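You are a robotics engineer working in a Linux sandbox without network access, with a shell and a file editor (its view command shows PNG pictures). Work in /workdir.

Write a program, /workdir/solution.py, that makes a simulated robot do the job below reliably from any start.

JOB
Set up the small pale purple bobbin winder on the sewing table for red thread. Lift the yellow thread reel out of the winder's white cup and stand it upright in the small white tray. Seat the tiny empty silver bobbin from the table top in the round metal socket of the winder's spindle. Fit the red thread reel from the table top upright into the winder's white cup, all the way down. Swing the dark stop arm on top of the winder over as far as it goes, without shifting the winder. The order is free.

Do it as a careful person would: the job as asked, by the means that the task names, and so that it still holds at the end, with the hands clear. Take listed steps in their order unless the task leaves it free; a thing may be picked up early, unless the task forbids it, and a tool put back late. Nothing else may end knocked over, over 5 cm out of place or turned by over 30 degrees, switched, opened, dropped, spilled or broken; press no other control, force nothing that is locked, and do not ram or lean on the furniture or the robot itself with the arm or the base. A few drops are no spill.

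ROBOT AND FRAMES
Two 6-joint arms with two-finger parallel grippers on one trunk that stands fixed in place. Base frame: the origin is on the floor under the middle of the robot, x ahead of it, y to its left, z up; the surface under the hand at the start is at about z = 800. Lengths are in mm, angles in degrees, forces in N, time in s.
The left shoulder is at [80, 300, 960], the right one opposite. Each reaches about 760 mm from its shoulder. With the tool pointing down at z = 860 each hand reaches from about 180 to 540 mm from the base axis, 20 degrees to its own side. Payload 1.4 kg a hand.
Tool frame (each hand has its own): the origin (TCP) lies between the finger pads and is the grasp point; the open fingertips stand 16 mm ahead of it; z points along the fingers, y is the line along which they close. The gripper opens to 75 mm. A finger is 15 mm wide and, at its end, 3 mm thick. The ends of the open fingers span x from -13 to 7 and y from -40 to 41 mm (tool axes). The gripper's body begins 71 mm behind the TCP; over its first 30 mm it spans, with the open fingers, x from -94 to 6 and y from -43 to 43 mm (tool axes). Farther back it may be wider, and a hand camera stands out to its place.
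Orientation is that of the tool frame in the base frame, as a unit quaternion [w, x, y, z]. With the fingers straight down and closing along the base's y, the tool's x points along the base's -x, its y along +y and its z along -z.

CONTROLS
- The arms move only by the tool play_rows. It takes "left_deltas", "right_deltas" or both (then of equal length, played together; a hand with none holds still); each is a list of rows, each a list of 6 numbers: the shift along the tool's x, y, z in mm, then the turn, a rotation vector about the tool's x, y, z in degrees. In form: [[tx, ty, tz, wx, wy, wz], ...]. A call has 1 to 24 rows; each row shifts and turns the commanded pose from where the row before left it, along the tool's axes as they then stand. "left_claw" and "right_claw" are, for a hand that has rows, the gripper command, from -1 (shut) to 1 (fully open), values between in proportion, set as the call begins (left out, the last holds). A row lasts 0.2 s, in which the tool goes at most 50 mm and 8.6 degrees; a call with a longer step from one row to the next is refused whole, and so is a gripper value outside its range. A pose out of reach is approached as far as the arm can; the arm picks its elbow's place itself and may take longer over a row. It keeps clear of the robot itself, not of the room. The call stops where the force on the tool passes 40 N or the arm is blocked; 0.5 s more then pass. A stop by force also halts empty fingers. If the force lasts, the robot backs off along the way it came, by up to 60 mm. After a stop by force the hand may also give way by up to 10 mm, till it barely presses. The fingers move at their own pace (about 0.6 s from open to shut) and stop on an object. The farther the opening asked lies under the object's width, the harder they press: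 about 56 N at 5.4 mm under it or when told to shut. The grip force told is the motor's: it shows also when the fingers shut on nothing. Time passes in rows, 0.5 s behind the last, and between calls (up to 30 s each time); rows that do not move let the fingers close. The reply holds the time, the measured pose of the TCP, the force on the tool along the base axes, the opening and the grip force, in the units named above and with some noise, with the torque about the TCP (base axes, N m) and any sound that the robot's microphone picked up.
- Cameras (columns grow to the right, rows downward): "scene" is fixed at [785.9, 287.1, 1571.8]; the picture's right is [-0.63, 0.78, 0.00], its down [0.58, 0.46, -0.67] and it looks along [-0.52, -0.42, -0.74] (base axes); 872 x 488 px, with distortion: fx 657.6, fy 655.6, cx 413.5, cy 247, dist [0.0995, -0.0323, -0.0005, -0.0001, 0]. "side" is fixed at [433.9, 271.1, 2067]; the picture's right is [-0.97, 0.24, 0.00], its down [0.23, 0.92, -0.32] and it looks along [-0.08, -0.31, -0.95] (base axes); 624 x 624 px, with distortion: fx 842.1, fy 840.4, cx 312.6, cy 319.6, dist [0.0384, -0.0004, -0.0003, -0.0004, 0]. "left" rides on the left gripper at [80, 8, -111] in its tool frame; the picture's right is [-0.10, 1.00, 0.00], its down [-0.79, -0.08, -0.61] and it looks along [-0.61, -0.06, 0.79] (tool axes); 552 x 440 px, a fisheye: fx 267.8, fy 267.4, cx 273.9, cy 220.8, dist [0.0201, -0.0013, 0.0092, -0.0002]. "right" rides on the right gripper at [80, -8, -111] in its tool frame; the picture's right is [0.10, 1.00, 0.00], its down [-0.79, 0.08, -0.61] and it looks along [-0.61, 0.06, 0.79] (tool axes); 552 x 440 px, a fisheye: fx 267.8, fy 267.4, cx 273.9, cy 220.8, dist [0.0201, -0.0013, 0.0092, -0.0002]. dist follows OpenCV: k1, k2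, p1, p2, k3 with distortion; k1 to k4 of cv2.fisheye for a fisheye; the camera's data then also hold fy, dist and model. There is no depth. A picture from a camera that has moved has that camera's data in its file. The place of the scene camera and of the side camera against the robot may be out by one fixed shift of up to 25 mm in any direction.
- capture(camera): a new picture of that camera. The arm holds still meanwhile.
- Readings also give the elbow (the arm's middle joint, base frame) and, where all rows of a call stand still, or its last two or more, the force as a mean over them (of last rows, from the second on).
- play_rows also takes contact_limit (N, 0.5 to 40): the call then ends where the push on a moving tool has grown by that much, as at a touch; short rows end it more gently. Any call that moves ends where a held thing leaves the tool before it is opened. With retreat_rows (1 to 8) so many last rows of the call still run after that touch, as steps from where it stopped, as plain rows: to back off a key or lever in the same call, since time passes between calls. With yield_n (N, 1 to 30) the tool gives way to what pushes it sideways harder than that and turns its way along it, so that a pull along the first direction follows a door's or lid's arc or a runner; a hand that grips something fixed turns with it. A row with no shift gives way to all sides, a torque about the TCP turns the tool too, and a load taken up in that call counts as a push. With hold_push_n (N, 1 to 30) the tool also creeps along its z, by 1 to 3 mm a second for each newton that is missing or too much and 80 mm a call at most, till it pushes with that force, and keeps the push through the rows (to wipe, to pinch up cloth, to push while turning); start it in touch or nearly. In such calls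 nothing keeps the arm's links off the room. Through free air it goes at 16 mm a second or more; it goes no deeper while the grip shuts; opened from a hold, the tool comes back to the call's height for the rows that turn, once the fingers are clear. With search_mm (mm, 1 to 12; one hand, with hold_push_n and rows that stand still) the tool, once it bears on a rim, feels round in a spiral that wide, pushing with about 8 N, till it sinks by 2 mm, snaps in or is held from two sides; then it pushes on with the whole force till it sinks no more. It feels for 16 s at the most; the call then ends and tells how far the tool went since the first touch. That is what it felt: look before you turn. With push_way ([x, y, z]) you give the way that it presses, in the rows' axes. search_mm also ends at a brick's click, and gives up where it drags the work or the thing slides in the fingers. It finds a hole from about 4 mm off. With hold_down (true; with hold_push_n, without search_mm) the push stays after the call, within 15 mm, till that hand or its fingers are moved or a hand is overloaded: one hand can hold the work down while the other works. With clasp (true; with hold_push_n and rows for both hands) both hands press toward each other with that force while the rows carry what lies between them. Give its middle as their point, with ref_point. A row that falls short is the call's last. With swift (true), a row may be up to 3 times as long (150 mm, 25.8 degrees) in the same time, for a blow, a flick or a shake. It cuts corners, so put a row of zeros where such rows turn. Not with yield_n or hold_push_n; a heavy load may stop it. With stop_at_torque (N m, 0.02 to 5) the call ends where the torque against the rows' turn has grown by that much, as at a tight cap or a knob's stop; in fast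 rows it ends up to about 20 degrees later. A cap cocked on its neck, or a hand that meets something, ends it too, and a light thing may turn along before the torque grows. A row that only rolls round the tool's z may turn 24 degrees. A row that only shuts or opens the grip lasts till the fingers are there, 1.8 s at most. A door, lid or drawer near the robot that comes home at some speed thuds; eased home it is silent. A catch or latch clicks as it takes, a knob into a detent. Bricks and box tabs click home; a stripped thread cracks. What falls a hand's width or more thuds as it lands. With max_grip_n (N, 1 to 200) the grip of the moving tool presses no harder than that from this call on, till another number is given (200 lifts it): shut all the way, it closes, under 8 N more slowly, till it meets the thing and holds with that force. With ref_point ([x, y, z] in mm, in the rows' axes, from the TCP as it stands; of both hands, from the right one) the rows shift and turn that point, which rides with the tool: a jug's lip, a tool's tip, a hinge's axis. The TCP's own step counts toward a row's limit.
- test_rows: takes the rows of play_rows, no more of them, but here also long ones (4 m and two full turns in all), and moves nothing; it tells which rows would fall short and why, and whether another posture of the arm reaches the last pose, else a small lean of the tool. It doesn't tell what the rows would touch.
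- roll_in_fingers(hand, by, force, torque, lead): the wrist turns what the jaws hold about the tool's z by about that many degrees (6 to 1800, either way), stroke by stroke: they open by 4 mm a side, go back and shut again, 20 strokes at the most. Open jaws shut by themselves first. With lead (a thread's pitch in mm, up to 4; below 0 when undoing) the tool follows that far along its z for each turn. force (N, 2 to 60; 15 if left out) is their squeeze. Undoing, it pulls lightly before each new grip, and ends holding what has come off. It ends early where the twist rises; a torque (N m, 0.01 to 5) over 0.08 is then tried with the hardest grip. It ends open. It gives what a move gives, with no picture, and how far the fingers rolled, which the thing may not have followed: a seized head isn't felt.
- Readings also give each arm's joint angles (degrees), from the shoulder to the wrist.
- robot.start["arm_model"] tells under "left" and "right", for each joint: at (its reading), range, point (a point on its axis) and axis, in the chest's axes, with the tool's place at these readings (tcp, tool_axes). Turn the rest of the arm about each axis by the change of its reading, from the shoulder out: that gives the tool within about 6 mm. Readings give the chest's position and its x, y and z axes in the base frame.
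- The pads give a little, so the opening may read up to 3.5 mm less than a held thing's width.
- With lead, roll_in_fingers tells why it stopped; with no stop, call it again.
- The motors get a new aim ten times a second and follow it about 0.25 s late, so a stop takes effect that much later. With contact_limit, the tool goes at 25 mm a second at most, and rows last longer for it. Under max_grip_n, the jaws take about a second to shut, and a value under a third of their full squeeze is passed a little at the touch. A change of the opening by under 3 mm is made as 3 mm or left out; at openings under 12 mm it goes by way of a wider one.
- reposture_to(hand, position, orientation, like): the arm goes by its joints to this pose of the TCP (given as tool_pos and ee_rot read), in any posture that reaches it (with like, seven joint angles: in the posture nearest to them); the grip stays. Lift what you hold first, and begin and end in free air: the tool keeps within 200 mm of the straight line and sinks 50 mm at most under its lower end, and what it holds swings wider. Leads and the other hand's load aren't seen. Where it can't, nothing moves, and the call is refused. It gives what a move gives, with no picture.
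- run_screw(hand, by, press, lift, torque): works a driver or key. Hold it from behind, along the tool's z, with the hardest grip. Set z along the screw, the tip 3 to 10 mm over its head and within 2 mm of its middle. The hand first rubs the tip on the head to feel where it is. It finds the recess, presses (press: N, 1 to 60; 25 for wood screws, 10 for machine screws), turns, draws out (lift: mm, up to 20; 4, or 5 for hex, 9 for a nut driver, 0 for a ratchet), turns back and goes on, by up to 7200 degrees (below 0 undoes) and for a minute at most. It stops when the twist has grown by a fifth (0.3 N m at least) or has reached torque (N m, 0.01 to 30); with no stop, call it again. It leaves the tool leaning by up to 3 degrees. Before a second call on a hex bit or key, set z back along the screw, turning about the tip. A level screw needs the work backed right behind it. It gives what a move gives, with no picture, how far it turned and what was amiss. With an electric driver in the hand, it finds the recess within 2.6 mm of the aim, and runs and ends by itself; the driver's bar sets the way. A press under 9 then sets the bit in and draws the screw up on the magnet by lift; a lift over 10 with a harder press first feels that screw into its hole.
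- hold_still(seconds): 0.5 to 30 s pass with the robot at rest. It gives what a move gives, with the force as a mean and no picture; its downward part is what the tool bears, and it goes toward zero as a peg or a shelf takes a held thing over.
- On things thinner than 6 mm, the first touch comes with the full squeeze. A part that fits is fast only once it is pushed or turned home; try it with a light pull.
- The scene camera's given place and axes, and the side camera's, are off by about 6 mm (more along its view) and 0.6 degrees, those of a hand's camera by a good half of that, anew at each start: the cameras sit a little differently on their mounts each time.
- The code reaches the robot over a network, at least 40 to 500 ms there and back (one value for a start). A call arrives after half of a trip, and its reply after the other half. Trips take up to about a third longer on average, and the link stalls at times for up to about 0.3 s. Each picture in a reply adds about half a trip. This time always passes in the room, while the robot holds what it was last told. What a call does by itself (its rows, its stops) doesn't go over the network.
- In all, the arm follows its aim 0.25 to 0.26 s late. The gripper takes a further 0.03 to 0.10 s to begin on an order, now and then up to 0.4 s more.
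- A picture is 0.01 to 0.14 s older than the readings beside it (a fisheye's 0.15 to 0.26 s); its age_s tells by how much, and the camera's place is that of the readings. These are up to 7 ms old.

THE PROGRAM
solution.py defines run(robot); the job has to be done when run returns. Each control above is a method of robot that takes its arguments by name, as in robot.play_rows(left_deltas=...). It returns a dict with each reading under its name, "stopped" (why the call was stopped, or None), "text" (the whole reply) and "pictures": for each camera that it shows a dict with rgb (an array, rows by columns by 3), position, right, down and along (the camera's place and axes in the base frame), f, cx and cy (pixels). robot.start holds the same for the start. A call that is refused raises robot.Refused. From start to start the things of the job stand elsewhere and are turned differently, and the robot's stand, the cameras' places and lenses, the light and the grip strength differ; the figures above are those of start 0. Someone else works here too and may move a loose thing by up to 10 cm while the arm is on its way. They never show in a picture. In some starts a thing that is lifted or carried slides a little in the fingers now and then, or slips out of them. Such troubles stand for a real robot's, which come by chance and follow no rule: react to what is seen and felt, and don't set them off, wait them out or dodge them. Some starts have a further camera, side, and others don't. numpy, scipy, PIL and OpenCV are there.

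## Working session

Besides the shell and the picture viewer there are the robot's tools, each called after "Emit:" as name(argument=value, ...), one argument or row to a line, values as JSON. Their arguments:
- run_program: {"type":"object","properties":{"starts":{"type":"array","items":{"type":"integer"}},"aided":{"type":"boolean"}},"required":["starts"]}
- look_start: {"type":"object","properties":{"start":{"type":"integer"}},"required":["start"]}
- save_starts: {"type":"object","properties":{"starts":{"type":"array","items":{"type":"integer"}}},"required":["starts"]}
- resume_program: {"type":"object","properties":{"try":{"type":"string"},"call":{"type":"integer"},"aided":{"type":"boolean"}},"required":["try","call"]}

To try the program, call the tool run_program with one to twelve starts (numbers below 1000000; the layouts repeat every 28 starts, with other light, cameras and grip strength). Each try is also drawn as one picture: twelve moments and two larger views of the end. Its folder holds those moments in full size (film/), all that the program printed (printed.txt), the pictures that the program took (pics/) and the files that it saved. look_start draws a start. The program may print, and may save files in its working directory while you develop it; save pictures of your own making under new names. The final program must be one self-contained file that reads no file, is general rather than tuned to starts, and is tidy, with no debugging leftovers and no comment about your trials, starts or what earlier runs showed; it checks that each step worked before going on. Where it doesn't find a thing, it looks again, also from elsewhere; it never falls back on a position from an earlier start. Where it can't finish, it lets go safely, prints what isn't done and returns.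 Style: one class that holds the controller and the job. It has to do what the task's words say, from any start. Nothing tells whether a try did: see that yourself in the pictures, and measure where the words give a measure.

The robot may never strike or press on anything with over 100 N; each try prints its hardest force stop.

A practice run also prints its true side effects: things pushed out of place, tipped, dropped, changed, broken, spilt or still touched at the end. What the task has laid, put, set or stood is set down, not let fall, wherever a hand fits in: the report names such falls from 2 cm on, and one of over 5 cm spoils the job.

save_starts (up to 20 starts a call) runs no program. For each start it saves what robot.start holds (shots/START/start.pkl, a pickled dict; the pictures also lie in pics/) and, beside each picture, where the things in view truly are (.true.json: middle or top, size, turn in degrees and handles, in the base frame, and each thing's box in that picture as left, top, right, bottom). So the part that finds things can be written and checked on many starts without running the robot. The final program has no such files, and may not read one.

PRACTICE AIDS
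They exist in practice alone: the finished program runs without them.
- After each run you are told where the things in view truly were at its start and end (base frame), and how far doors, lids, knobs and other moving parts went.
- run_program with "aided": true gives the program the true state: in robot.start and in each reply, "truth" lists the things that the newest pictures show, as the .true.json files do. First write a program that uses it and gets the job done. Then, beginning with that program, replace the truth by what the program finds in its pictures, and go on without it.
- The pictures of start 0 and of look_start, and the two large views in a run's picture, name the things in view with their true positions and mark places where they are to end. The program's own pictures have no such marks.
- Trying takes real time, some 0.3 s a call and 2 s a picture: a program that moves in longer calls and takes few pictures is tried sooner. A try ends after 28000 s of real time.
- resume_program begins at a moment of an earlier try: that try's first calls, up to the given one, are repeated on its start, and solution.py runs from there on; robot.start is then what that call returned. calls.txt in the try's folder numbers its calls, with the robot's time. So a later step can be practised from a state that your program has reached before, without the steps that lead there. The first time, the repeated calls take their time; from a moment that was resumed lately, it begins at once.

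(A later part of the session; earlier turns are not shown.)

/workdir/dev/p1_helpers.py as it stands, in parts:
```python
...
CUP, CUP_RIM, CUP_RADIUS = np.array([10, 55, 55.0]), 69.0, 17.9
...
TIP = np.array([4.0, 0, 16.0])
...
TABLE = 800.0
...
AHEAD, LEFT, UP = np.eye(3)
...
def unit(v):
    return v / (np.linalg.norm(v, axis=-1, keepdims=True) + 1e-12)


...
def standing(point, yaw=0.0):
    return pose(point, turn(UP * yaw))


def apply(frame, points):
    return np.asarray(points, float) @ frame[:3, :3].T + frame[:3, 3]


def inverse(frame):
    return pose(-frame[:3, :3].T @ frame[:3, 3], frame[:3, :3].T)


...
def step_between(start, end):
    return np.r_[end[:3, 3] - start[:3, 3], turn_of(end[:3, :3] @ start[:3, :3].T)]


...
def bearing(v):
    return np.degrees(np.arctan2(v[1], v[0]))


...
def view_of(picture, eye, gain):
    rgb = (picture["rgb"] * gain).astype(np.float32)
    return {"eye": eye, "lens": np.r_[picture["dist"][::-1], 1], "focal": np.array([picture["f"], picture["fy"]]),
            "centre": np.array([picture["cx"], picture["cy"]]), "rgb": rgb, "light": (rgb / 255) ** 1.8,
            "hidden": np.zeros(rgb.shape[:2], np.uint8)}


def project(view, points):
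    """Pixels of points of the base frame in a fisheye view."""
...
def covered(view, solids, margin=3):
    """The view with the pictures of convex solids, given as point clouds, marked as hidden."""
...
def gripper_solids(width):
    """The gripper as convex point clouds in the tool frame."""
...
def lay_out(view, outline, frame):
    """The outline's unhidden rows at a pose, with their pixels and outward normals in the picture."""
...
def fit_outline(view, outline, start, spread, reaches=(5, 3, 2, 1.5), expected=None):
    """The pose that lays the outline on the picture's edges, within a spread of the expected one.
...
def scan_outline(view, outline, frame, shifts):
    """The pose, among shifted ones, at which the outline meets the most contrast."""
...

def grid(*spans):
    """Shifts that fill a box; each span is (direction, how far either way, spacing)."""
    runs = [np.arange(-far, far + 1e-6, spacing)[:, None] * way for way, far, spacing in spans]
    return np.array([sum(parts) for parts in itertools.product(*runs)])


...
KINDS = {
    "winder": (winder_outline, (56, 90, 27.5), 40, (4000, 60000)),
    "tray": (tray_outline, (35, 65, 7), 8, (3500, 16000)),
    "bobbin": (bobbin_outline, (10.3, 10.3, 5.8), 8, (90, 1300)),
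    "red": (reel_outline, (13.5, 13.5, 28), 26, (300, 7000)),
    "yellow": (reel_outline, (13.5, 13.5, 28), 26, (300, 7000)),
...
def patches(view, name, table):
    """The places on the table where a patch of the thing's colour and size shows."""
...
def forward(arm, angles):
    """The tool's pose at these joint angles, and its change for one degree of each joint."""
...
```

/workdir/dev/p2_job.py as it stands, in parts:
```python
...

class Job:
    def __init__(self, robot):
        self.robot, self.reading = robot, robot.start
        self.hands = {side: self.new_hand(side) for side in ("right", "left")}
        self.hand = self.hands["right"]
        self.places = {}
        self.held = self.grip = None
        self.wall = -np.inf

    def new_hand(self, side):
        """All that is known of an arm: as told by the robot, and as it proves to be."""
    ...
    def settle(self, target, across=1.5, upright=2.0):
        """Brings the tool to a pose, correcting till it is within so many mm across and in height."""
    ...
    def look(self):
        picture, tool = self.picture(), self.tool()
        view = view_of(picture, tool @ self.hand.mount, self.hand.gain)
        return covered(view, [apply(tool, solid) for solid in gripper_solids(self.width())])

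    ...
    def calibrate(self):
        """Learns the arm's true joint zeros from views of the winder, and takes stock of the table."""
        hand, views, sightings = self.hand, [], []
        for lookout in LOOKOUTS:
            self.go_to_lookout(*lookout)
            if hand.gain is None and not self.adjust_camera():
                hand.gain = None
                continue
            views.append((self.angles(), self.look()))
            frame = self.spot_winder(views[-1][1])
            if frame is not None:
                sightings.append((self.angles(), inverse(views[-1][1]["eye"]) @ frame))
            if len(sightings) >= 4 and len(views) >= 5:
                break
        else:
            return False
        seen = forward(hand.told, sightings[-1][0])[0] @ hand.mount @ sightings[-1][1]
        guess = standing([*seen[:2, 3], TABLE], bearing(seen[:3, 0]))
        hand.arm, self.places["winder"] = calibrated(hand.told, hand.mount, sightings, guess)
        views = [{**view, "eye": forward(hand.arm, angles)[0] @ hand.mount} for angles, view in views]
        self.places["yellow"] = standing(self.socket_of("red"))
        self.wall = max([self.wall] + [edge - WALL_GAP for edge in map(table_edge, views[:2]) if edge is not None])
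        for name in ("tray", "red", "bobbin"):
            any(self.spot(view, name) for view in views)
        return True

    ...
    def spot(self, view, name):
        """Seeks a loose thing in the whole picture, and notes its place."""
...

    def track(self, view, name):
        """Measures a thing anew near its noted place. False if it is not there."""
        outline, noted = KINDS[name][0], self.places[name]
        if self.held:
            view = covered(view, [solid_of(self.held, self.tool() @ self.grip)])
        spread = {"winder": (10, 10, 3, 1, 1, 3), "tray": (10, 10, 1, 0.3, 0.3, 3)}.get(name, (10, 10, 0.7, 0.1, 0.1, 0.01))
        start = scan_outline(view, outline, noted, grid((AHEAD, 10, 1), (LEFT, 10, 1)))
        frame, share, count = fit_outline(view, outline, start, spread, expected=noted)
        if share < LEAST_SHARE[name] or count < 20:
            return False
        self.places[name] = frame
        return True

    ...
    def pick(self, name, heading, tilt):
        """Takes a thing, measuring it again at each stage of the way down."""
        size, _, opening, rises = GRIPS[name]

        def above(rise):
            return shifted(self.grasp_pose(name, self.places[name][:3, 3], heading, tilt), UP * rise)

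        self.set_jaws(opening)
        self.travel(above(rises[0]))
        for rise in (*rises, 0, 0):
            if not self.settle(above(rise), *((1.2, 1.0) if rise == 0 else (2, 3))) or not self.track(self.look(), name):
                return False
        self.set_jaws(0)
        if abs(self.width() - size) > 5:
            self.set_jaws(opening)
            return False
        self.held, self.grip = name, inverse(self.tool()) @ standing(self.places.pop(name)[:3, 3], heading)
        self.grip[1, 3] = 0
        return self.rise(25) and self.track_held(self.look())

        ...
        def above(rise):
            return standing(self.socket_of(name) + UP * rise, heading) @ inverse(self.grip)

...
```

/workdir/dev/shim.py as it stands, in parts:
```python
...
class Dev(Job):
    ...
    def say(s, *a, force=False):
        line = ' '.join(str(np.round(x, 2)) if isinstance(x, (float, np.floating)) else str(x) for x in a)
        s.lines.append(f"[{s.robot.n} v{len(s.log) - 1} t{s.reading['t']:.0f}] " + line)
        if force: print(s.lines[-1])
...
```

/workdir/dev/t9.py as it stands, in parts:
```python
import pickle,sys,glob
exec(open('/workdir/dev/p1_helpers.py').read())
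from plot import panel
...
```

```bash
cd /workdir/dev; cat shim.py x3.py; cat t13.py
```

```text
import pickle, time
np.set_printoptions(precision=2, suppress=True, linewidth=200)
LAST = [None]; _fit = fit_outline
def fit_outline(*a, **k):
    r = _fit(*a, **k); LAST[0] = (round(float(r[1]), 2), r[2]); return r
class Spy:
    def __init__(s, robot):
        s.r = robot; s.start = robot.start; s.Refused = robot.Refused; s.job = None; s.calls = []; s.n = 0
    def __getattr__(s, k):
        f = getattr(s.r, k)
        def g(**kw):
            r = f(**kw); s.n += 1
            if k == 'play_rows' and r['stopped']: s.job.say('STOPPED', r['stopped'], force=True)
            s.last = r
            return r
        return g
class Dev(Job):
    def __init__(s, robot):
        spy = Spy(robot); spy.job = s; s.log = []; s.moves = []; s.lines = []; s.truth = None
        super().__init__(spy)
    def say(s, *a, force=False):
        line = ' '.join(str(np.round(x, 2)) if isinstance(x, (float, np.floating)) else str(x) for x in a)
        s.lines.append(f"[{s.robot.n} v{len(s.log) - 1} t{s.reading['t']:.0f}] " + line)
        if force: print(s.lines[-1])
    def picture(s):
        p = super().picture(); s.truth = s.robot.last.get('truth')
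        s.log.append(dict(p=dict(p), side=s.hand.side, q=s.angles(), tool=s.tool(), mount=s.hand.mount, gain=s.hand.gain, width=s.width(), truth=s.truth,
                          places=dict(s.places), held=s.held, grip=s.grip, n=s.robot.n, force=s.reading[s.hand.side + '_force']))
        return p
    def follow(s, path, learn=True):
        q0 = s.angles(); tr = np.c_[s.hand.sag, s.hand.friction]; a0 = s.hand.aim
        ok = super().follow(path, learn)
        s.moves.append(dict(q0=q0, path=np.array(path), q=s.angles(), aim=s.hand.aim, aim0=a0, trail=tr, learn=learn, side=s.hand.side, force=s.reading[s.hand.side + '_force'], n=s.robot.n))
        return ok
    def settle(s, target, *a, **k):
        n = len(s.moves); ok = super().settle(target, *a, **k)
        s.say('settle', len(s.moves) - n, step_between(target, s.tool()), ok)
        return ok
    def true(s, name):
        """true foot relative to the winder, in the winder's frame"""
        T = s.truth or []; cup = [t for t in T if t['name'] == 'winder reel cup' and 'top' in t]
        if cup: s.origin = np.array(cup[0]['top']) - CUP
        c = [t for t in T if t['name'] == {'bobbin': 'empty bobbin'}.get(name, 'thread reel') and 'centre' in t]
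        if not c or not hasattr(s, 'origin'): return None
        me = apply(inverse(s.places['winder']), (s.tool() @ s.grip if s.held == name else s.places[name])[:3, 3])
        t = min(c, key=lambda t: np.linalg.norm(t['centre'][:2] - s.origin[:2] - me[:2]))
        return me, np.r_[t['centre'][:2], t['foot_top_z'][0]] - s.origin, t['tilt']
    def track(s, view, name):
        old = s.places[name]; ok = super().track(view, name)
        s.say('track', name, ok, step_between(old, s.places[name]), s.fit, s.true(s.held) if s.held else '')
        return ok
    def track_held(s, view):
        old = s.grip; ok = super().track_held(view); T = s.tool(); a = inverse(T @ old) @ T @ s.grip
        s.say('held', s.held, ok, 'w', s.width(), step_between(np.eye(4), a), s.fit, 'F', s.reading[s.hand.side + '_force'])
        return ok
    def spot(s, view, name):
        ok = super().spot(view, name); s.say('spot', name, ok, s.places[name][:3, 3] if ok else ''); return ok
    def plan(s, name, goal):
        r = super().plan(name, goal); s.say('plan', name, s.hand.side, np.array(r) if r else None); return r
    @property
    def fit(s): return LAST[0]
    def save(s):
        pickle.dump(dict(log=s.log, moves=s.moves, hands={k: vars(h) for k, h in s.hands.items()}), open('log.pkl', 'wb'))
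        open('say.txt', 'w').write('\n'.join(s.lines) + '\n')
def run(robot):
    j = Dev(robot)
    try:
        j.say('cal', j.calibrate(), j.hand.told['rest'] - j.hand.arm['rest'], j.wall)
        for name in ('bobbin', 'yellow', 'red'):
            if name not in j.places and not j.find(name): continue
            p = j.plan(name, j.socket_of(name))
            if p is None: continue
            ok = j.pick(name, p[1], p[0]); j.say('pick', name, ok, force=True)
            if ok: ok = j.put(name, p[2]); j.say('put', name, ok, force=True); j.look()
            if not ok: break
        j.go_to_lookout(*LOOKOUTS[1])
    finally:
        j.save()
for f in ('p1_helpers',): exec(open(f'/workdir/dev/{f}.py').read())
import pickle
rows=[]
for r in (1,14):
    L=pickle.load(open(f'../runs/007_start{r}/log.pkl','rb')); H=L['hands']['right']; row=[]
    for i in (1,4,6,7,8):
        l=L['log'][i]; T=forward(H['arm'],l['q'])[0]
        V=covered(view_of(l['p'],T@H['mount'],H['gain']),[apply(T,s) for s in gripper_solids(l['width'])])
        px=project(V,CELLS+UP*800); im=np.clip(sample(V['rgb'],px)[...,::-1],0,255).astype(np.uint8); im[~is_open(V,px)]=0
        for y in(-500,-450,-400): im[::4,int((y+580)/2)]=(0,255,255)
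        for x in(250,300): im[int((x-200)/2),::4]=(0,255,255)
        row.append(im)
    rows.append(np.vstack(row))
cv2.imwrite('m.png',cv2.resize(np.hstack(rows),None,fx=.85,fy=.85))
```

```bash
cd /workdir/dev; cat ../runs/010_start0/say.txt; cat > lib.py <<'EOF'
import pickle, sys
for f in ('p1_helpers','p2_job'): exec(open(f'/workdir/dev/{f}.py').read())
np.set_printoptions(precision=2, suppress=True, linewidth=200)
import glob
def load(run):
    p=glob.glob(f'/workdir/runs/{run}*/log.pkl')[0] if '/' not in run else run
    return pickle.load(open(p,'rb'))
def view(L,i,cover=True):
    l=L['log'][i]; H=L['hands'][l['side']]; T=forward(H['arm'],l['q'])[0]
    V=view_of(l['p'],T@H['mount'],H['gain'])
    if cover: V=covered(V,[apply(T,s) for s in gripper_solids(l['width'])])
    return V,T,l
def crop(V,centre,half=60,k=5,marks=(),hid=True,gamma=1.0):
    c=project(V,np.array(centre,float)) if len(centre)==3 else np.array(centre)
    x0,y0=int(c[0])-half,int(c[1])-half
    im=np.clip(255*(np.clip(V['rgb'],0,255)/255)**gamma,0,255).astype(np.uint8)[...,::-1].copy()
    M=np.array([[k,0,-k*x0+ (k-1)/2],[0,k,-k*y0+(k-1)/2]],float)
    o=cv2.warpAffine(im,M,(2*half*k,2*half*k),flags=cv2.INTER_CUBIC)
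    if hid:
        h=cv2.warpAffine(V['hidden'],M,(2*half*k,2*half*k),flags=cv2.INTER_NEAREST)
        o[cv2.morphologyEx(h,cv2.MORPH_GRADIENT,np.ones((2,2)))>0]=(255,0,255)
    for px,col in marks:
        for p in np.atleast_2d(px):
            if len(p)==0: continue
            q=M@np.r_[p,1]; cv2.circle(o,(int(round(q[0])),int(round(q[1]))),1,col,-1)
    return o
def outl(V,name,frame,col=(0,255,0)):
    o=KINDS[name][0] if isinstance(name,str) else name
    return (lay_out(V,o,frame)[1],col)
def sheet(ims,cols=3,name='m.png'):
    h=max(i.shape[0] for i in ims); w=max(i.shape[1] for i in ims)
    ims=[cv2.copyMakeBorder(i,0,h-i.shape[0]+2,0,w-i.shape[1]+2,cv2.BORDER_CONSTANT) for i in ims]
    while len(ims)%cols: ims.append(0*ims[0])
    cv2.imwrite('/workdir/dev/'+name,np.vstack([np.hstack(ims[i:i+cols]) for i in range(0,len(ims),cols)]))
EOF
cat > u1.py <<'EOF'
exec(open('lib.py').read())
L=load('010'); V,T,l=view(L,6); P=l['places']['bobbin']; print(P[:3,3], apply(T,TIP), [ (t['name'],t.get('centre')) for t in l['truth']])
s=scan_outline(V,bobbin_outline,P,grid((AHEAD, 10, 1), (LEFT, 10, 1)))
print(s[:3,3])
sheet([crop(V,(276,220),220,1),crop(V,P[:3,3],55,4,[outl(V,'bobbin',P),outl(V,'bobbin',s,(0,0,255))])],2)
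EOF
python u1.py
```

```text
[17 v5 t19] spot tray True [ 426.47 -115.82  800.  ]
[17 v5 t19] spot red True [ 497.72 -310.86  800.  ]
[17 v5 t19] spot bobbin True [412.91 109.03 800.  ]
[17 v5 t19] cal True [ 0.   -0.23  0.27 -0.93  0.65 -5.15] -451.0
[17 v5 t19] plan bobbin right [38.   49.21 19.12]
[19 v5 t26] settle 0 [ 0.37 -1.35 -1.09 -0.23 -0.14  0.  ] True
[21 v6 t26] track bobbin False [0. 0. 0. 0. 0. 0.] (0.33, 20) 
[21 v6 t26] pick bobbin False
[412.91 109.03 800.  ] [412.13 106.69 849.  ] [('thread reel', [590.0, -35.0, 883.0]), ('bobbin tray', None), ('empty bobbin', [409.0, 121.0, 806.0]), ('winder spindle', None), ('thread reel', [495.0, -304.0, 828.0]), ('winder reel cup', None), ('bobbin winder stop arm', [580.0, -153.0, 867.0]), ('sewing machine power switch', [535.0, 190.0, 832.0]), ('sewing machine stitch dial', [590.0, 210.0, 940.0]), ('bobbin tray', [420.0, -110.0, 807.0]), ('sewing machine', [642.0, 378.0, 953.0]), ('bobbin winder', [580.0, -90.0, 834.0]), ('sewing machine speed dial', [590.0, 205.0, 1040.0]), ('bobbin winder power switch', [520.0, -145.0, 829.0]), ('bobbin winder spindle', [590.0, -110.0, 858.0]), ('sewing machine start key', [598.0, 480.0, 975.0])]
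[406.91 109.03 800.  ]
```

View /workdir/dev/m.png

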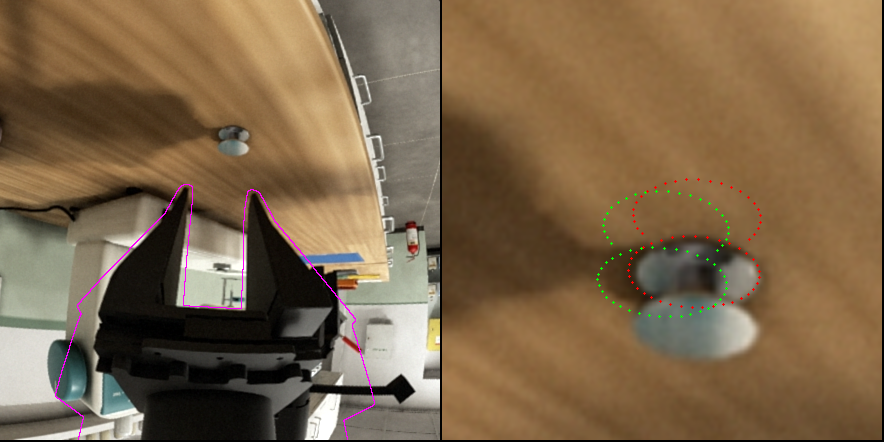

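```bash
cd /workdir/dev; cat > u2.py <<'EOF'
exec(open('lib.py').read())
L=load('010'); ims=[]
print(L['log'][6]['places']['winder'][:3,3], bearing(L['log'][6]['places']['winder'][:3,0]))
for i in range(1,7):
    V,T,l=view(L,i); P=L['log'][6]['places']['bobbin']
    s=scan_outline(V,bobbin_outline,P,grid((AHEAD, 25, 1), (LEFT, 25, 1)))
    f,sh,n=fit_outline(V,bobbin_outline,s,(20,20,.5,.1,.1,.01))
    print(i,V['eye'][:3,3],f[:3,3],sh,n, project(V,f[:3,3]), patches(V,'bobbin',800))
    ims.append(crop(V,P[:3,3],35,4,[outl(V,'bobbin',P),outl(V,'bobbin',f,(0,0,255))]))
sheet(ims,3)
EOF
python u2.py
```

```text
[585.35 -94.38 800.  ] -0.24901785789729117
1 [ 252.82 -320.36 1067.02] [412.74 108.88 800.04] 0.9538461538461539 62 [515.13 188.98] [array([412., 108., 800.])]
2 [ 327.7  -250.65 1092.31] [413.69 114.96 800.07] 0.7377049180327869 45 [469.31 171.78] [array([412., 114., 800.]), array([746.,  56., 800.])]
3 [ 348.18 -176.34 1092.92] [414.36 117.   800.09] 0.8070175438596491 46 [417.5  161.83] [array([414., 114., 800.])]
4 [ 321.76  -92.58 1091.28] [414.4  118.37 800.11] 0.7636363636363637 42 [328.2  149.71] [array([412., 116., 800.]), array([420., 372., 800.])]
5 [ 380.29 -192.51  994.18] [416.85 120.82 800.08] 0.7936507936507936 50 [509.4  129.24] [array([416., 116., 800.]), array([744., 118., 800.])]
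6 [325.23  -7.24 904.54] [415.77 122.77 800.66] 0.873015873015873 55 [289.38 133.84] [array([414., 122., 800.]), array([454., -50., 800.])]
```

```bash
cd /workdir/dev; cat > u2.py <<'EOF'
exec(open('lib.py').read())
L=load('010'); ims=[]
for i in range(1,7):
    V,T,l=view(L,i); P=L['log'][6]['places']['bobbin']
    s=scan_outline(V,bobbin_outline,P,grid((AHEAD, 25, 1), (LEFT, 25, 1)))
    f,sh,n=fit_outline(V,bobbin_outline,s,(20,20,20,.1,.1,.01),(5,3,2,1.5,1.5))
    print(i,V['eye'][:3,3],f[:3,3],sh,n)
    W=L['log'][6]['places']['winder']
    w,sh,n=fit_outline(V,winder_outline,W,(20,20,20,5,5,5),(8,5,3,2,1.5,1.5)); print('   ',step_between(W,w),sh,n)
print(L['hands']['right']['mount'], inverse(L['log'][0]['mount'])@L['hands']['right']['mount'])
sheet([crop(V,f[:3,3],30,10,[outl(V,'bobbin',f,(0,0,255))])],1)
EOF
python u2.py
```

```text
1 [ 252.82 -320.36 1067.02] [410.2  101.88 804.23] 0.9538461538461539 62
    [-0.21 -3.26 -1.57  0.01  0.09 -0.4 ] 0.9083969465648855 119
2 [ 327.7  -250.65 1092.31] [411.72 106.97 806.53] 0.7868852459016393 48
    [-0.38  0.49 -0.44  0.01  0.35  0.24] 0.9157894736842105 174
3 [ 348.18 -176.34 1092.92] [412.56 109.18 807.49] 0.8245614035087719 47
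    [-0.34  0.3   0.21  0.16  0.27  0.13] 0.9064039408866995 184
4 [ 321.76  -92.58 1091.28] [411.23 110.94 809.57] 0.8 44
    [-0.15  1.08  0.29  0.38  0.18  0.16] 0.9398148148148148 203
5 [ 380.29 -192.51  994.18] [416.15 114.25 803.78] 0.8095238095238095 51
    [ 1.21 -0.03  1.79  0.08  0.08 -0.17] 0.8981481481481481 194
6 [325.23  -7.24 904.54] [414.01 120.22 802.48] 0.8412698412698413 53
    [11.25  4.47 -2.22  1.69  1.99 -0.04] 0.8979591836734694 44
[[   0.1    -0.79   -0.61   82.73]
 [   0.99    0.08    0.06   -8.86]
 [   0.     -0.61    0.79 -115.68]
 [   0.      0.      0.      1.  ]] [[ 1.    0.    0.   -1.05]
 [-0.    1.   -0.    2.05]
 [-0.    0.    1.   -5.4 ]
 [ 0.    0.    0.    1.  ]]
```

```bash
cd /workdir/dev; python - <<'EOF'
import re
s=open('p1_helpers.py').read()
s=s.replace('''def grid(*spans):''','''def crossing(sightings, height):
    """The point that best agrees with sightings (eye, point), each sure of its way but less of its range."""
    weight = np.diag([0, 0, 1 / 3.0 ** 2])
    total = weight @ (UP * height)
    for eye, point in sightings:
        distance, along = np.linalg.norm(point - eye), np.outer(*[unit(point - eye)] * 2)
        trust = (np.eye(3) - along) / (0.002 * distance) ** 2 + along / (7e-5 * distance ** 2) ** 2
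        weight, total = weight + trust, total + trust @ point
    return np.linalg.solve(weight, total)


def grid(*spans):''')
open('p1_helpers.py','w').write(s)
s=open('p2_job.py').read()
s=s.replace('''        spread = {"winder": (10, 10, 3, 1, 1, 3), "tray": (10, 10, 1, 0.3, 0.3, 3)}.get(name, (10, 10, 0.7, 0.1, 0.1, 0.01))
        start = scan_outline(view, outline, noted, grid((AHEAD, 10, 1), (LEFT, 10, 1)))
''','''        spread = {"winder": (10, 10, 3, 1, 1, 3), "tray": (10, 10, 1, 0.3, 0.3, 3)}.get(name, (20, 20, 20, 0.1, 0.1, 0.01))
        start = scan_outline(view, outline, noted, grid((AHEAD, far, 1), (LEFT, far, 1)))
''').replace('def track(self, view, name):','def track(self, view, name, far=10):')
s=s.replace('''        for rise in (*rises, 0, 0):
            if not self.settle(above(rise), *((1.2, 1.0) if rise == 0 else (2, 3))) or not self.track(self.look(), name):
                return False
''','''        sightings = []
        for rise in (*rises, 0, 0):
            if not self.settle(above(rise), *((1.2, 1.0) if rise == 0 else (2, 3))):
                return False
            view = self.look()
            if not self.track(view, name, 8 if sightings else 24):
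                return False
            sightings.append((view["eye"][:3, 3], self.places[name][:3, 3]))
            self.places[name] = standing(crossing(sightings, TABLE + FOOT[name]))
''')
s=s.replace('''

class Job:''','''FOOT = {"bobbin": 0.0, "red": 0.0, "yellow": CUP[2]}


class Job:''',1)
s=s.replace('''            any(self.spot(view, name) for view in views)
''','''            if any(self.spot(view, name) for view in views):
                nearest = sorted(views, key=lambda view: np.linalg.norm((view["eye"] - self.places[name])[:3, 3]))
                any(self.spot(view, name) for view in nearest)
''')
open('p2_job.py','w').write(s)
s=open('shim.py').read()
s=s.replace('''    def track(s, view, name):
        old = s.places[name]; ok = super().track(view, name)
        s.say('track', name, ok, step_between(old, s.places[name]), s.fit,''','''    def track(s, view, name, *a):
        old = s.places[name]; ok = super().track(view, name, *a)
        s.say('track', name, ok, s.places[name][:3, 3], step_between(old, s.places[name]), s.fit,''')
open('shim.py','w').write(s)
EOF
cat p1_helpers.py p2_job.py shim.py x3.py > ../solution.py
```

```text
(no output)
```

Emit:
run_program(
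  starts=[0],
  aided=true,
)

```text
start 0: the program ran to its end; ended at 165 s after 150 calls; force stops 0; side effects: none; picture: runs/011_start0/film.png
truly, at the start (base frame, mm): thread reel middle [590.0, -35.0, 883.0], turned 90.0 degrees; bobbin tray top [420.0, -110.0, 803.0], turned 90.0 degrees; empty bobbin middle [409.0, 121.0, 806.0], turned 16.0 degrees; winder spindle top [590.0, -110.0, 858.0], turned -90.0 degrees; thread reel middle [495.0, -304.0, 828.0], turned -20.0 degrees; winder reel cup top [590.0, -35.0, 855.0], turned -90.0 degrees; bobbin winder stop arm middle [580.0, -153.0, 867.0], turned to 0.0 degrees (shut 0.0, open 25.0); sewing machine power switch middle [535.0, 190.0, 832.0], turned to -0.0 degrees (shut 0.0, open 24.0); wound bobbin middle [575.0, 350.0, 866.0], turned 90.0 degrees; bobbin winder power switch middle [520.0, -145.0, 829.0], turned to -0.0 degrees (shut 0.0, open 24.0); bobbin tray middle [420.0, -110.0, 807.0], turned 90.0 degrees; sewing machine stitch dial middle [590.0, 210.0, 940.0], turned to -60.0 degrees (shut -60.0, open 60.0); sewing machine middle [642.0, 378.0, 953.0], turned -90.0 degrees; sewing machine speed dial middle [590.0, 205.0, 1040.0], turned to -60.0 degrees (shut -60.0, open 60.0); bobbin winder spindle middle [590.0, -110.0, 858.0], turned to -0.0 degrees (shut 0.0, open 360.0); bobbin winder middle [580.0, -90.0, 834.0], turned -90.0 degrees
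truly, at the end (base frame, mm): thread reel middle [429.0, -104.0, 832.0], turned 91.0 degrees; bobbin tray top [428.0, -106.0, 803.0], turned 90.0 degrees; empty bobbin middle [590.0, -110.0, 864.0], turned -15.0 degrees; winder spindle top [590.0, -110.0, 858.0], turned -89.0 degrees; thread reel middle [589.0, -35.0, 883.0], turned 8.0 degrees; winder reel cup top [590.0, -35.0, 855.0], turned -90.0 degrees; bobbin winder stop arm middle [580.0, -153.0, 867.0], turned to 0.0 degrees (shut 0.0, open 25.0); sewing machine power switch middle [535.0, 190.0, 832.0], turned to -0.0 degrees (shut 0.0, open 24.0); wound bobbin middle [575.0, 350.0, 866.0], turned 90.0 degrees; bobbin winder power switch middle [520.0, -145.0, 829.0], turned to -0.0 degrees (shut 0.0, open 24.0); bobbin tray middle [428.0, -106.0, 807.0], turned 90.0 degrees; sewing machine stitch dial middle [590.0, 210.0, 940.0], turned to -60.0 degrees (shut -60.0, open 60.0); bobbin winder spindle middle [590.0, -110.0, 858.0], turned to 0.6 degrees (shut 0.0, open 360.0); bobbin winder middle [580.0, -90.0, 834.0], turned -90.0 degrees; sewing machine middle [642.0, 378.0, 953.0], turned -90.0 degrees; sewing machine speed dial middle [590.0, 205.0, 1040.0], turned to -60.0 degrees (shut -60.0, open 60.0)
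truly, parts that move: bobbin winder stop arm turns from 0 (shut) to 25 (open) degrees: 0 at the start, 0 to 0 on the way, 0 at the end; sewing machine power switch turns from 0 (shut) to 24 (open) degrees: -0 at the start, -0 to -0 on the way, -0 at the end; bobbin winder power switch turns from 0 (shut) to 24 (open) degrees: -0 at the start, -0 to -0 on the way, -0 at the end; sewing machine stitch dial turns from -60 (shut) to 60 (open) degrees: -60 at the start, -60 to -60 on the way, -60 at the end; sewing machine speed dial turns from -60 (shut) to 60 (open) degrees: -60 at the start, -60 to -60 on the way, -60 at the end; bobbin winder spindle turns from 0 (shut) to 360 (open) degrees: -0 at the start, -1.5 to 0.6 on the way, 0.6 at the end; sewing machine start key slides from 0 (shut) to 3 (open) mm: -0 at the start, -0 to -0 on the way, -0 at the end; sewing machine needle bar slides from 0 (shut) to 18 (open) mm: -0 at the start, -0 to -0 on the way, -0 at the end
[33 v10 t39] pick bobbin True
[70 v16 t78] put bobbin True
[89 v21 t97] pick yellow True
[116 v27 t125] put yellow True
[132 v32 t142] pick red True
[147 v35 t160] put red True
```

```bash
cd /workdir/dev; cat ../runs/011_start0/say.txt | sed 's/array//g' | cut -c1-220
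```

```text
[17 v5 t19] spot tray True [ 426.33 -116.09  800.  ]
[17 v5 t19] spot tray False 
[17 v5 t19] spot tray True [ 425.2  -113.09  800.  ]
[17 v5 t19] spot red True [ 497.46 -311.14  800.  ]
[17 v5 t19] spot red False 
[17 v5 t19] spot red True [ 498.74 -307.97  800.  ]
[17 v5 t19] spot bobbin True [412.8  108.51 800.  ]
[17 v5 t19] spot bobbin True [416.86 119.44 800.  ]
[17 v5 t19] cal True [ 0.   -0.26  0.28 -0.89  0.69 -5.12] -451.0
[17 v5 t19] plan bobbin right [38.   49.61 19.09]
[19 v5 t27] settle 0 [ 0.59 -0.54  0.64  0.02 -0.11 -0.06] True
[21 v6 t27] track bobbin True [413.94 120.45 802.59] [-2.92  1.01  2.59  0.   -0.01 -0.  ] (0.77, 47) 
[22 v6 t30] settle 1 [-1.28 -0.94 -1.91  0.02 -0.    0.19] True
[24 v7 t30] track bobbin True [415.12 122.59 801.63] [ 0.87  1.7  -0.55  0.03 -0.   -0.  ] (0.94, 63) 
[25 v7 t32] settle 1 [-0.76 -0.78 -0.28  0.02 -0.    0.19] True
[27 v8 t33] track bobbin True [415.09 121.57 802.31] [ 0.64  0.13  0.24  0.02  0.01 -0.  ] (0.93, 62) 
[27 v8 t33] settle 0 [-0.78 -0.64 -0.55 -0.12  0.05  0.18] True
[29 v9 t34] track bobbin True [414.96 121.41 802.36] [ 0.49  0.22  0.02  0.02  0.   -0.  ] (0.91, 61) 
[33 v10 t39] held bobbin True w 18.2 [ 0.02  0.01  0.32  0.15  0.12 -0.  ] (0.71, 27) F [0.4, -1.2, -2.0]
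[33 v10 t39] pick bobbin True
[36 v11 t44] held bobbin True w 18.2 [-0.29  0.31  0.12 -0.08 -0.11 -0.  ] (0.76, 29) F [0.1, 0.6, 1.7]
[36 v11 t44] track winder True [587.34 -92.31 801.31] [ 2.16  2.43  1.31  0.46 -0.37  0.38] (0.67, 141) (([  7.92, -20.51,  87.73]), ([  8., -20.,  88.]), 1)
[37 v11 t46] settle 1 [-0.48  0.13  0.11 -0.17  0.01  0.11] True
[39 v12 t47] held bobbin True w 18.2 [-0.86  0.01 -0.06 -0.05 -1.17 -0.  ] (0.65, 26) F [-0.1, 0.1, 1.2]
[39 v12 t47] track winder True [585.95 -93.65 802.19] [-1.4  -1.34  0.88 -0.26  0.49 -0.41] (0.89, 177) (([  9.62, -19.01,  66.85]), ([ 10., -19.,  68.]), 1)
[40 v12 t48] settle 1 [-0.15  0.08 -0.69  0.13 -1.08 -0.15] True
[46 v13 t54] held bobbin True w 18.2 [ 0.36  0.26  0.04 -0.01  1.41  0.  ] (0.68, 27) F [-6.3, -2.6, 1.1]
[46 v13 t54] track winder True [586.59 -94.3  801.46] [ 0.64 -0.65 -0.73 -0.06  0.01  0.01] (0.9, 172) (([ 10.24, -18.63,  63.47]), ([ 10., -19.,  64.]), 1)
[49 v14 t56] held bobbin True w 18.2 [-0.44  0.22  0.17 -0.04 -0.43 -0.  ] (0.77, 30) F [0.7, 0.1, -2.7]
[49 v14 t56] track winder True [586.4  -94.49 802.96] [-0.19 -0.19  1.5  -0.01  0.01 -0.08] (0.91, 173) (([  7.68, -19.01,  63.81]), ([  8., -19.,  64.]), 1)
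[60 v14 t68] settle 11 [-0.01 -0.09 -1.1  -0.22  0.83 -0.55] True
[62 v15 t68] held bobbin True w 18.2 [-1.17  0.09 -5.54  0.    6.08 -0.01] (0.62, 30) F [-5.7, -2.0, 0.2]
[62 v15 t68] track winder True [586.22 -94.57 802.14] [-0.18 -0.08 -0.82 -0.07  0.02 -0.02] (0.89, 168) (([  8.79, -20.53,  61.77]), ([ 11., -21.,  68.]), 2)
[63 v15 t70] settle 1 [-0.54 -0.04  1.27 -0.03 -0.2  -0.11] True
[68 v16 t74] held bobbin True w 18.2 [-1.76  0.31 -5.84 -0.16  3.44  0.  ] (0.58, 39) F [-3.1, -1.4, 0.9]
[68 v16 t74] track winder True [586.42 -94.51 802.05] [ 0.2   0.06 -0.09  0.05  0.22 -0.04] (0.87, 165) (([  8.09, -20.38,  51.88]), ([ 11., -20.,  63.]), 6)
[70 v16 t78] put bobbin True
[72 v17 t79] plan yellow right [38.   25.92 27.1 ]
[74 v17 t83] settle 0 [ 0.59 -1.49 -1.96  0.25  0.19 -0.  ] True
[76 v18 t84] track yellow True [593.63 -38.89 858.08] [-1.82  0.9   3.08  0.01  0.02  0.  ] (0.73, 54) 
[81 v18 t91] settle 5 [ 0.   -0.3   0.23 -0.05 -0.34  0.08] True
[83 v19 t92] track yellow True [594.   -38.76 858.  ] [-0.31 -0.27  0.63  0.02 -0.01 -0.  ] (0.51, 38) 
[83 v19 t92] settle 0 [ 0.38  0.08 -0.22 -0.05 -0.34  0.08] True
[85 v20 t93] track yellow True [594.45 -38.44 857.96] [ 0.53  0.32  0.03  0.03 -0.02  0.  ] (0.51, 38) 
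[89 v21 t97] held yellow True w 25.6 [ 1.29  0.33  1.76 -0.01 -2.74 -0.  ] (0.73, 38) F [-6.0, -1.7, -1.6]
[89 v21 t97] pick yellow True
[92 v22 t102] held yellow True w 25.6 [-0.66 -0.08  0.84  0.18 -1.31 -0.  ] (0.63, 32) F [0.0, -0.4, 1.3]
[92 v22 t102] track tray True [ 427.74 -110.7   798.57] [ 2.54  2.39 -1.43  0.26  0.39  0.12] (1.0, 54) (([-161.06,  -19.46,   33.94]), ([-158.,  -19.,   34.]), 2)
[93 v22 t104] settle 1 [-0.26  0.8  -0.56 -0.13  0.32 -0.  ] True
[95 v23 t105] held yellow True w 25.6 [ 0.88  0.15 -1.17  0.06  1.71 -0.  ] (0.79, 41) F [-0.8, 0.2, 1.5]
[95 v23 t105] track tray True [ 427.97 -111.4   799.24] [ 0.23 -0.7   0.67  0.26  0.16  0.2 ] (0.96, 53) (([-158.42,  -16.13,    5.66]), ([-156.,  -16.,    6.]), 4)
[97 v23 t107] settle 2 [-1.23  0.02 -1.35 -0.32  0.39  0.02] True
[103 v24 t112] held yellow True w 25.6 [ 0.98  0.05 -1.06  0.14  1.53  0.  ] (0.71, 37) F [-2.7, -0.6, 2.1]
[103 v24 t112] track tray True [ 432.69 -109.84  798.55] [ 4.72  1.56 -0.69 -0.05  0.02 -0.11] (0.94, 50) (([-154.48,  -15.8 ,    1.17]), ([-154.,  -15.,    4.]), 2)
[106 v25 t114] held yellow True w 25.6 [-0.33 -0.03  0.47  0.08 -0.79  0.  ] (0.75, 39) F [0.1, 0.6, -2.9]
[106 v25 t114] track tray True [ 432.46 -109.4   799.62] [-0.23  0.44  1.08  0.01 -0.17 -0.24] (0.95, 52) (([-154.49,  -15.26,    8.73]), ([-153.,  -15.,   10.]), 3)
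[106 v25 t114] settle 0 [ 0.4   1.06  0.28 -0.33  1.18 -0.05] True
[108 v26 t115] held yellow True w 25.6 [-0.33 -0.02  0.29  0.03 -0.35  0.  ] (0.75, 39) F [0.9, 0.8, -2.7]
[108 v26 t115] track tray True [ 432.43 -109.37  799.61] [-0.03  0.04 -0.01  0.01 -0.07 -0.04] (0.98, 54) (([-154.68,  -15.32,    9.13]), ([-153.,  -15.,   10.]), 3)
[108 v26 t115] settle 0 [-0.01  0.8   0.64 -0.14  0.88 -0.05] True
[114 v27 t121] held yellow True w 25.6 [ 0.82  0.11 -0.88  0.07  1.3  -0.01] (0.71, 37) F [-3.6, -1.6, 1.2]
[114 v27 t121] track tray True [ 436.91 -107.58  798.82] [ 4.48  1.79 -0.79 -0.02  0.01  0.07] (0.96, 52) (([-150.89,  -13.54,    1.28]), ([-150.,  -13.,    4.]), 2)
[116 v27 t125] put yellow True
[118 v28 t126] plan red right [38.   -1.04 25.85]
[120 v28 t131] settle 0 [ 0.13  0.98 -0.2  -0.1  -0.35  0.21] True
[122 v29 t132] track red True [ 501.58 -309.88  799.29] [ 2.84 -1.91 -0.71 -0.04  0.    0.  ] (0.8, 59) 
[124 v29 t135] settle 2 [ 0.39  0.08  0.41  0.03  0.12 -0.1 ] True
[126 v30 t136] track red True [ 501.59 -310.6   799.82] [ 0.22 -0.71  0.34 -0.04 -0.04  0.  ] (0.91, 67) 
[126 v30 t136] settle 0 [ 0.61  0.4   0.06  0.03  0.12 -0.1 ] True
[128 v31 t137] track red True [ 501.58 -310.62  799.86] [ 0.43 -0.31 -0.06 -0.03 -0.04 -0.  ] (0.92, 68) 
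[132 v32 t142] held red True w 25.3 [ 1.03 -0.1  -0.26  0.01  0.12  0.  ] (0.9, 45) F [-0.3, 0.9, -2.5]
[132 v32 t142] pick red True
[135 v33 t147] held red True w 25.3 [-0.59  0.23  0.7  -0.14 -1.06  0.  ] (0.7, 35) F [0.2, 0.6, -1.3]
[135 v33 t147] track winder True [585.22 -92.81 803.01] [-1.2   1.7   0.96  0.17 -0.52  0.06] (0.84, 103) (([11.87, 51.92, 94.42]), ([11., 52., 95.]), 0)
[137 v33 t150] settle 2 [ 0.4  -0.71  1.47 -0.07  0.18  0.04] True
[139 v34 t151] held red True w 25.3 [-0.02 -0.15  0.02  0.04 -0.07  0.  ] (0.71, 35) F [-6.2, -3.8, -1.1]
[139 v34 t151] track winder True [585.1  -92.51 802.47] [-0.12  0.3  -0.54 -0.17  0.22  0.08] (0.89, 117) (([10.27, 53.66, 75.2 ]), ([10., 54., 75.]), 1)
[140 v34 t152] settle 1 [0.8  0.01 1.12 0.01 0.13 0.04] True
[145 v35 t156] held red True w 25.3 [-0.  0. -0.  0. -0. -0.] (0.43, 21) F [-5.1, -2.8, -0.4]
[145 v35 t156] track winder True [585.42 -93.57 802.58] [ 0.32 -1.06  0.11 -0.07 -0.09 -0.23] (0.87, 120) (([ 8.88, 54.79, 55.11]), ([10., 55., 55.]), 3)
[147 v35 t160] put red True
```

View /workdir/runs/011_start0/film.png

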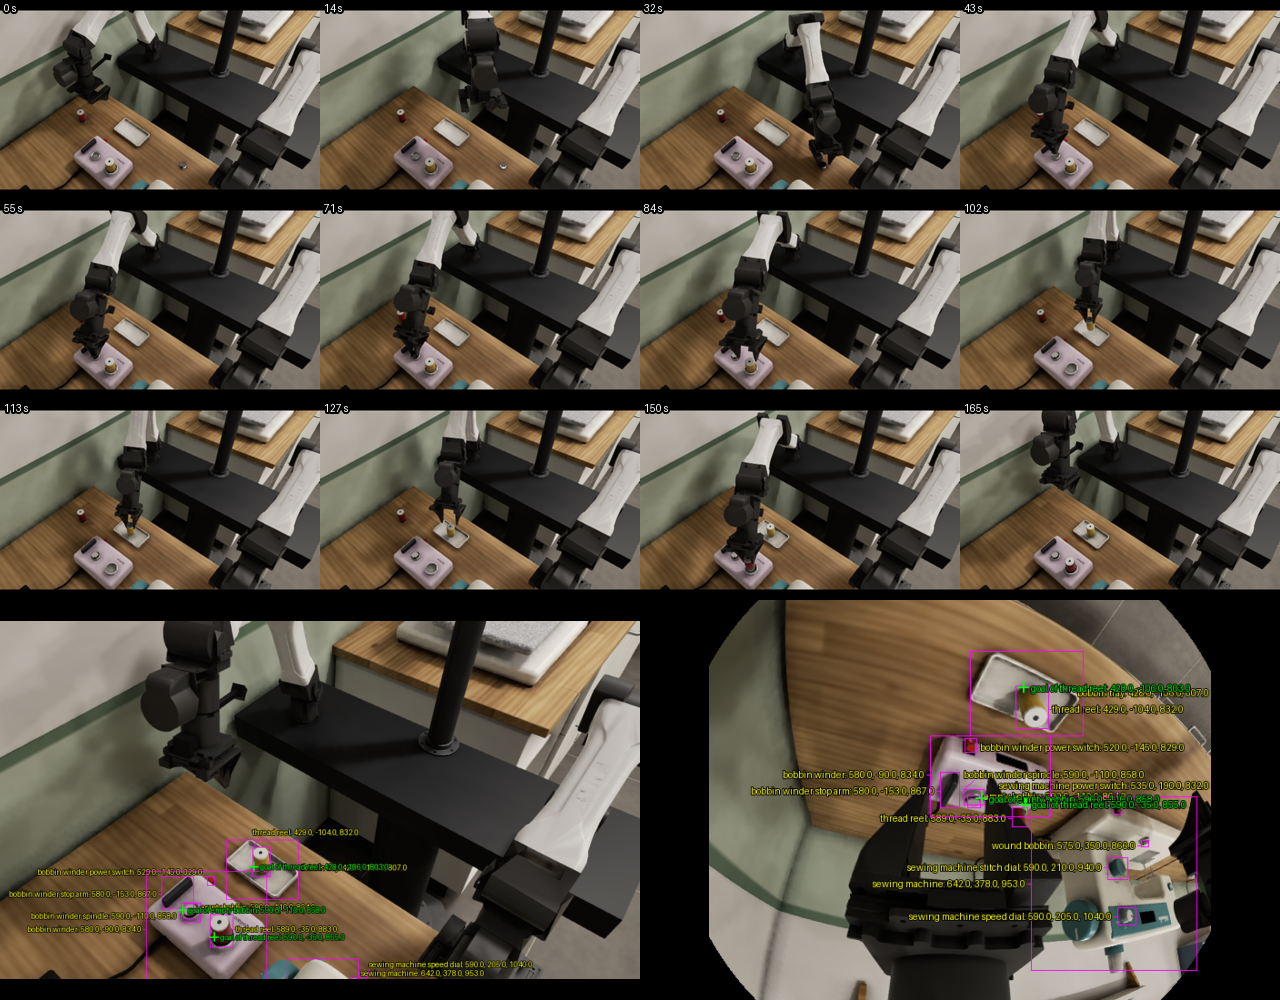

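```bash
cd /workdir/dev; cat > u3.py <<'EOF'
exec(open('lib.py').read())
L=load(sys.argv[1]); ims=[]
for i in map(int,sys.argv[2].split(',')):
    V,T,l=view(L,i); n=L['log'][min(i+1,len(L['log'])-1)]
    c=apply(T,TIP)
    im=crop(V,c,32,6,hid=False,gamma=.7); cv2.putText(im,str(i),(5,20),0,.7,(255,255,255),2); ims.append(im)
    b=[t for t in l['truth'] if t['name']=='empty bobbin']
    if b: print(i,{k:v for k,v in b[0].items() if k not in('name','box')}, c)
sheet(ims,3)
EOF
python u3.py 011 9,10,12,13,14,15,16,17,33
```

```text
9 {'centre': [409.0, 121.0, 806.0], 'size': [21.0, 20.0, 12.0], 'yaw': 16.0, 'tilt': 0, 'foot_top_z': [800.0, 811.0]} [412.68 119.4  806.67]
10 {'centre': [408.0, 122.0, 827.0], 'size': [21.0, 20.0, 12.0], 'yaw': 15.0, 'tilt': 1, 'foot_top_z': [821.0, 833.0]} [412.89 119.84 829.27]
12 {'centre': [590.0, -109.0, 874.0], 'size': [21.0, 20.0, 12.0], 'yaw': -15.0, 'tilt': 1, 'foot_top_z': [868.0, 880.0]} [ 594.84 -113.55  872.79]
13 {'centre': [590.0, -109.0, 870.0], 'size': [21.0, 20.0, 12.0], 'yaw': -15.0, 'tilt': 1, 'foot_top_z': [864.0, 876.0]} [ 595.88 -114.1   868.66]
14 {'centre': [588.0, -109.0, 870.0], 'size': [21.0, 20.0, 12.0], 'yaw': -15.0, 'tilt': 1, 'foot_top_z': [864.0, 876.0]} [ 593.63 -114.72  870.34]
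15 {'centre': [591.0, -111.0, 874.0], 'size': [21.0, 20.0, 12.0], 'yaw': -16.0, 'tilt': 2, 'foot_top_z': [868.0, 880.0]} [ 595.79 -115.94  873.01]
16 {'centre': [591.0, -110.0, 870.0], 'size': [21.0, 20.0, 12.0], 'yaw': -16.0, 'tilt': 6, 'foot_top_z': [863.0, 877.0]} [ 596.31 -115.78  868.8 ]
17 {'centre': [590.0, -110.0, 864.0], 'size': [21.0, 20.0, 12.0], 'yaw': -15.0, 'tilt': 0, 'foot_top_z': [858.0, 870.0]} [ 596.8  -115.61  913.04]
33 {'centre': [590.0, -110.0, 864.0], 'size': [21.0, 20.0, 12.0], 'yaw': -15.0, 'tilt': 0, 'foot_top_z': [858.0, 870.0]} [595.71 -42.35 927.2 ]
```

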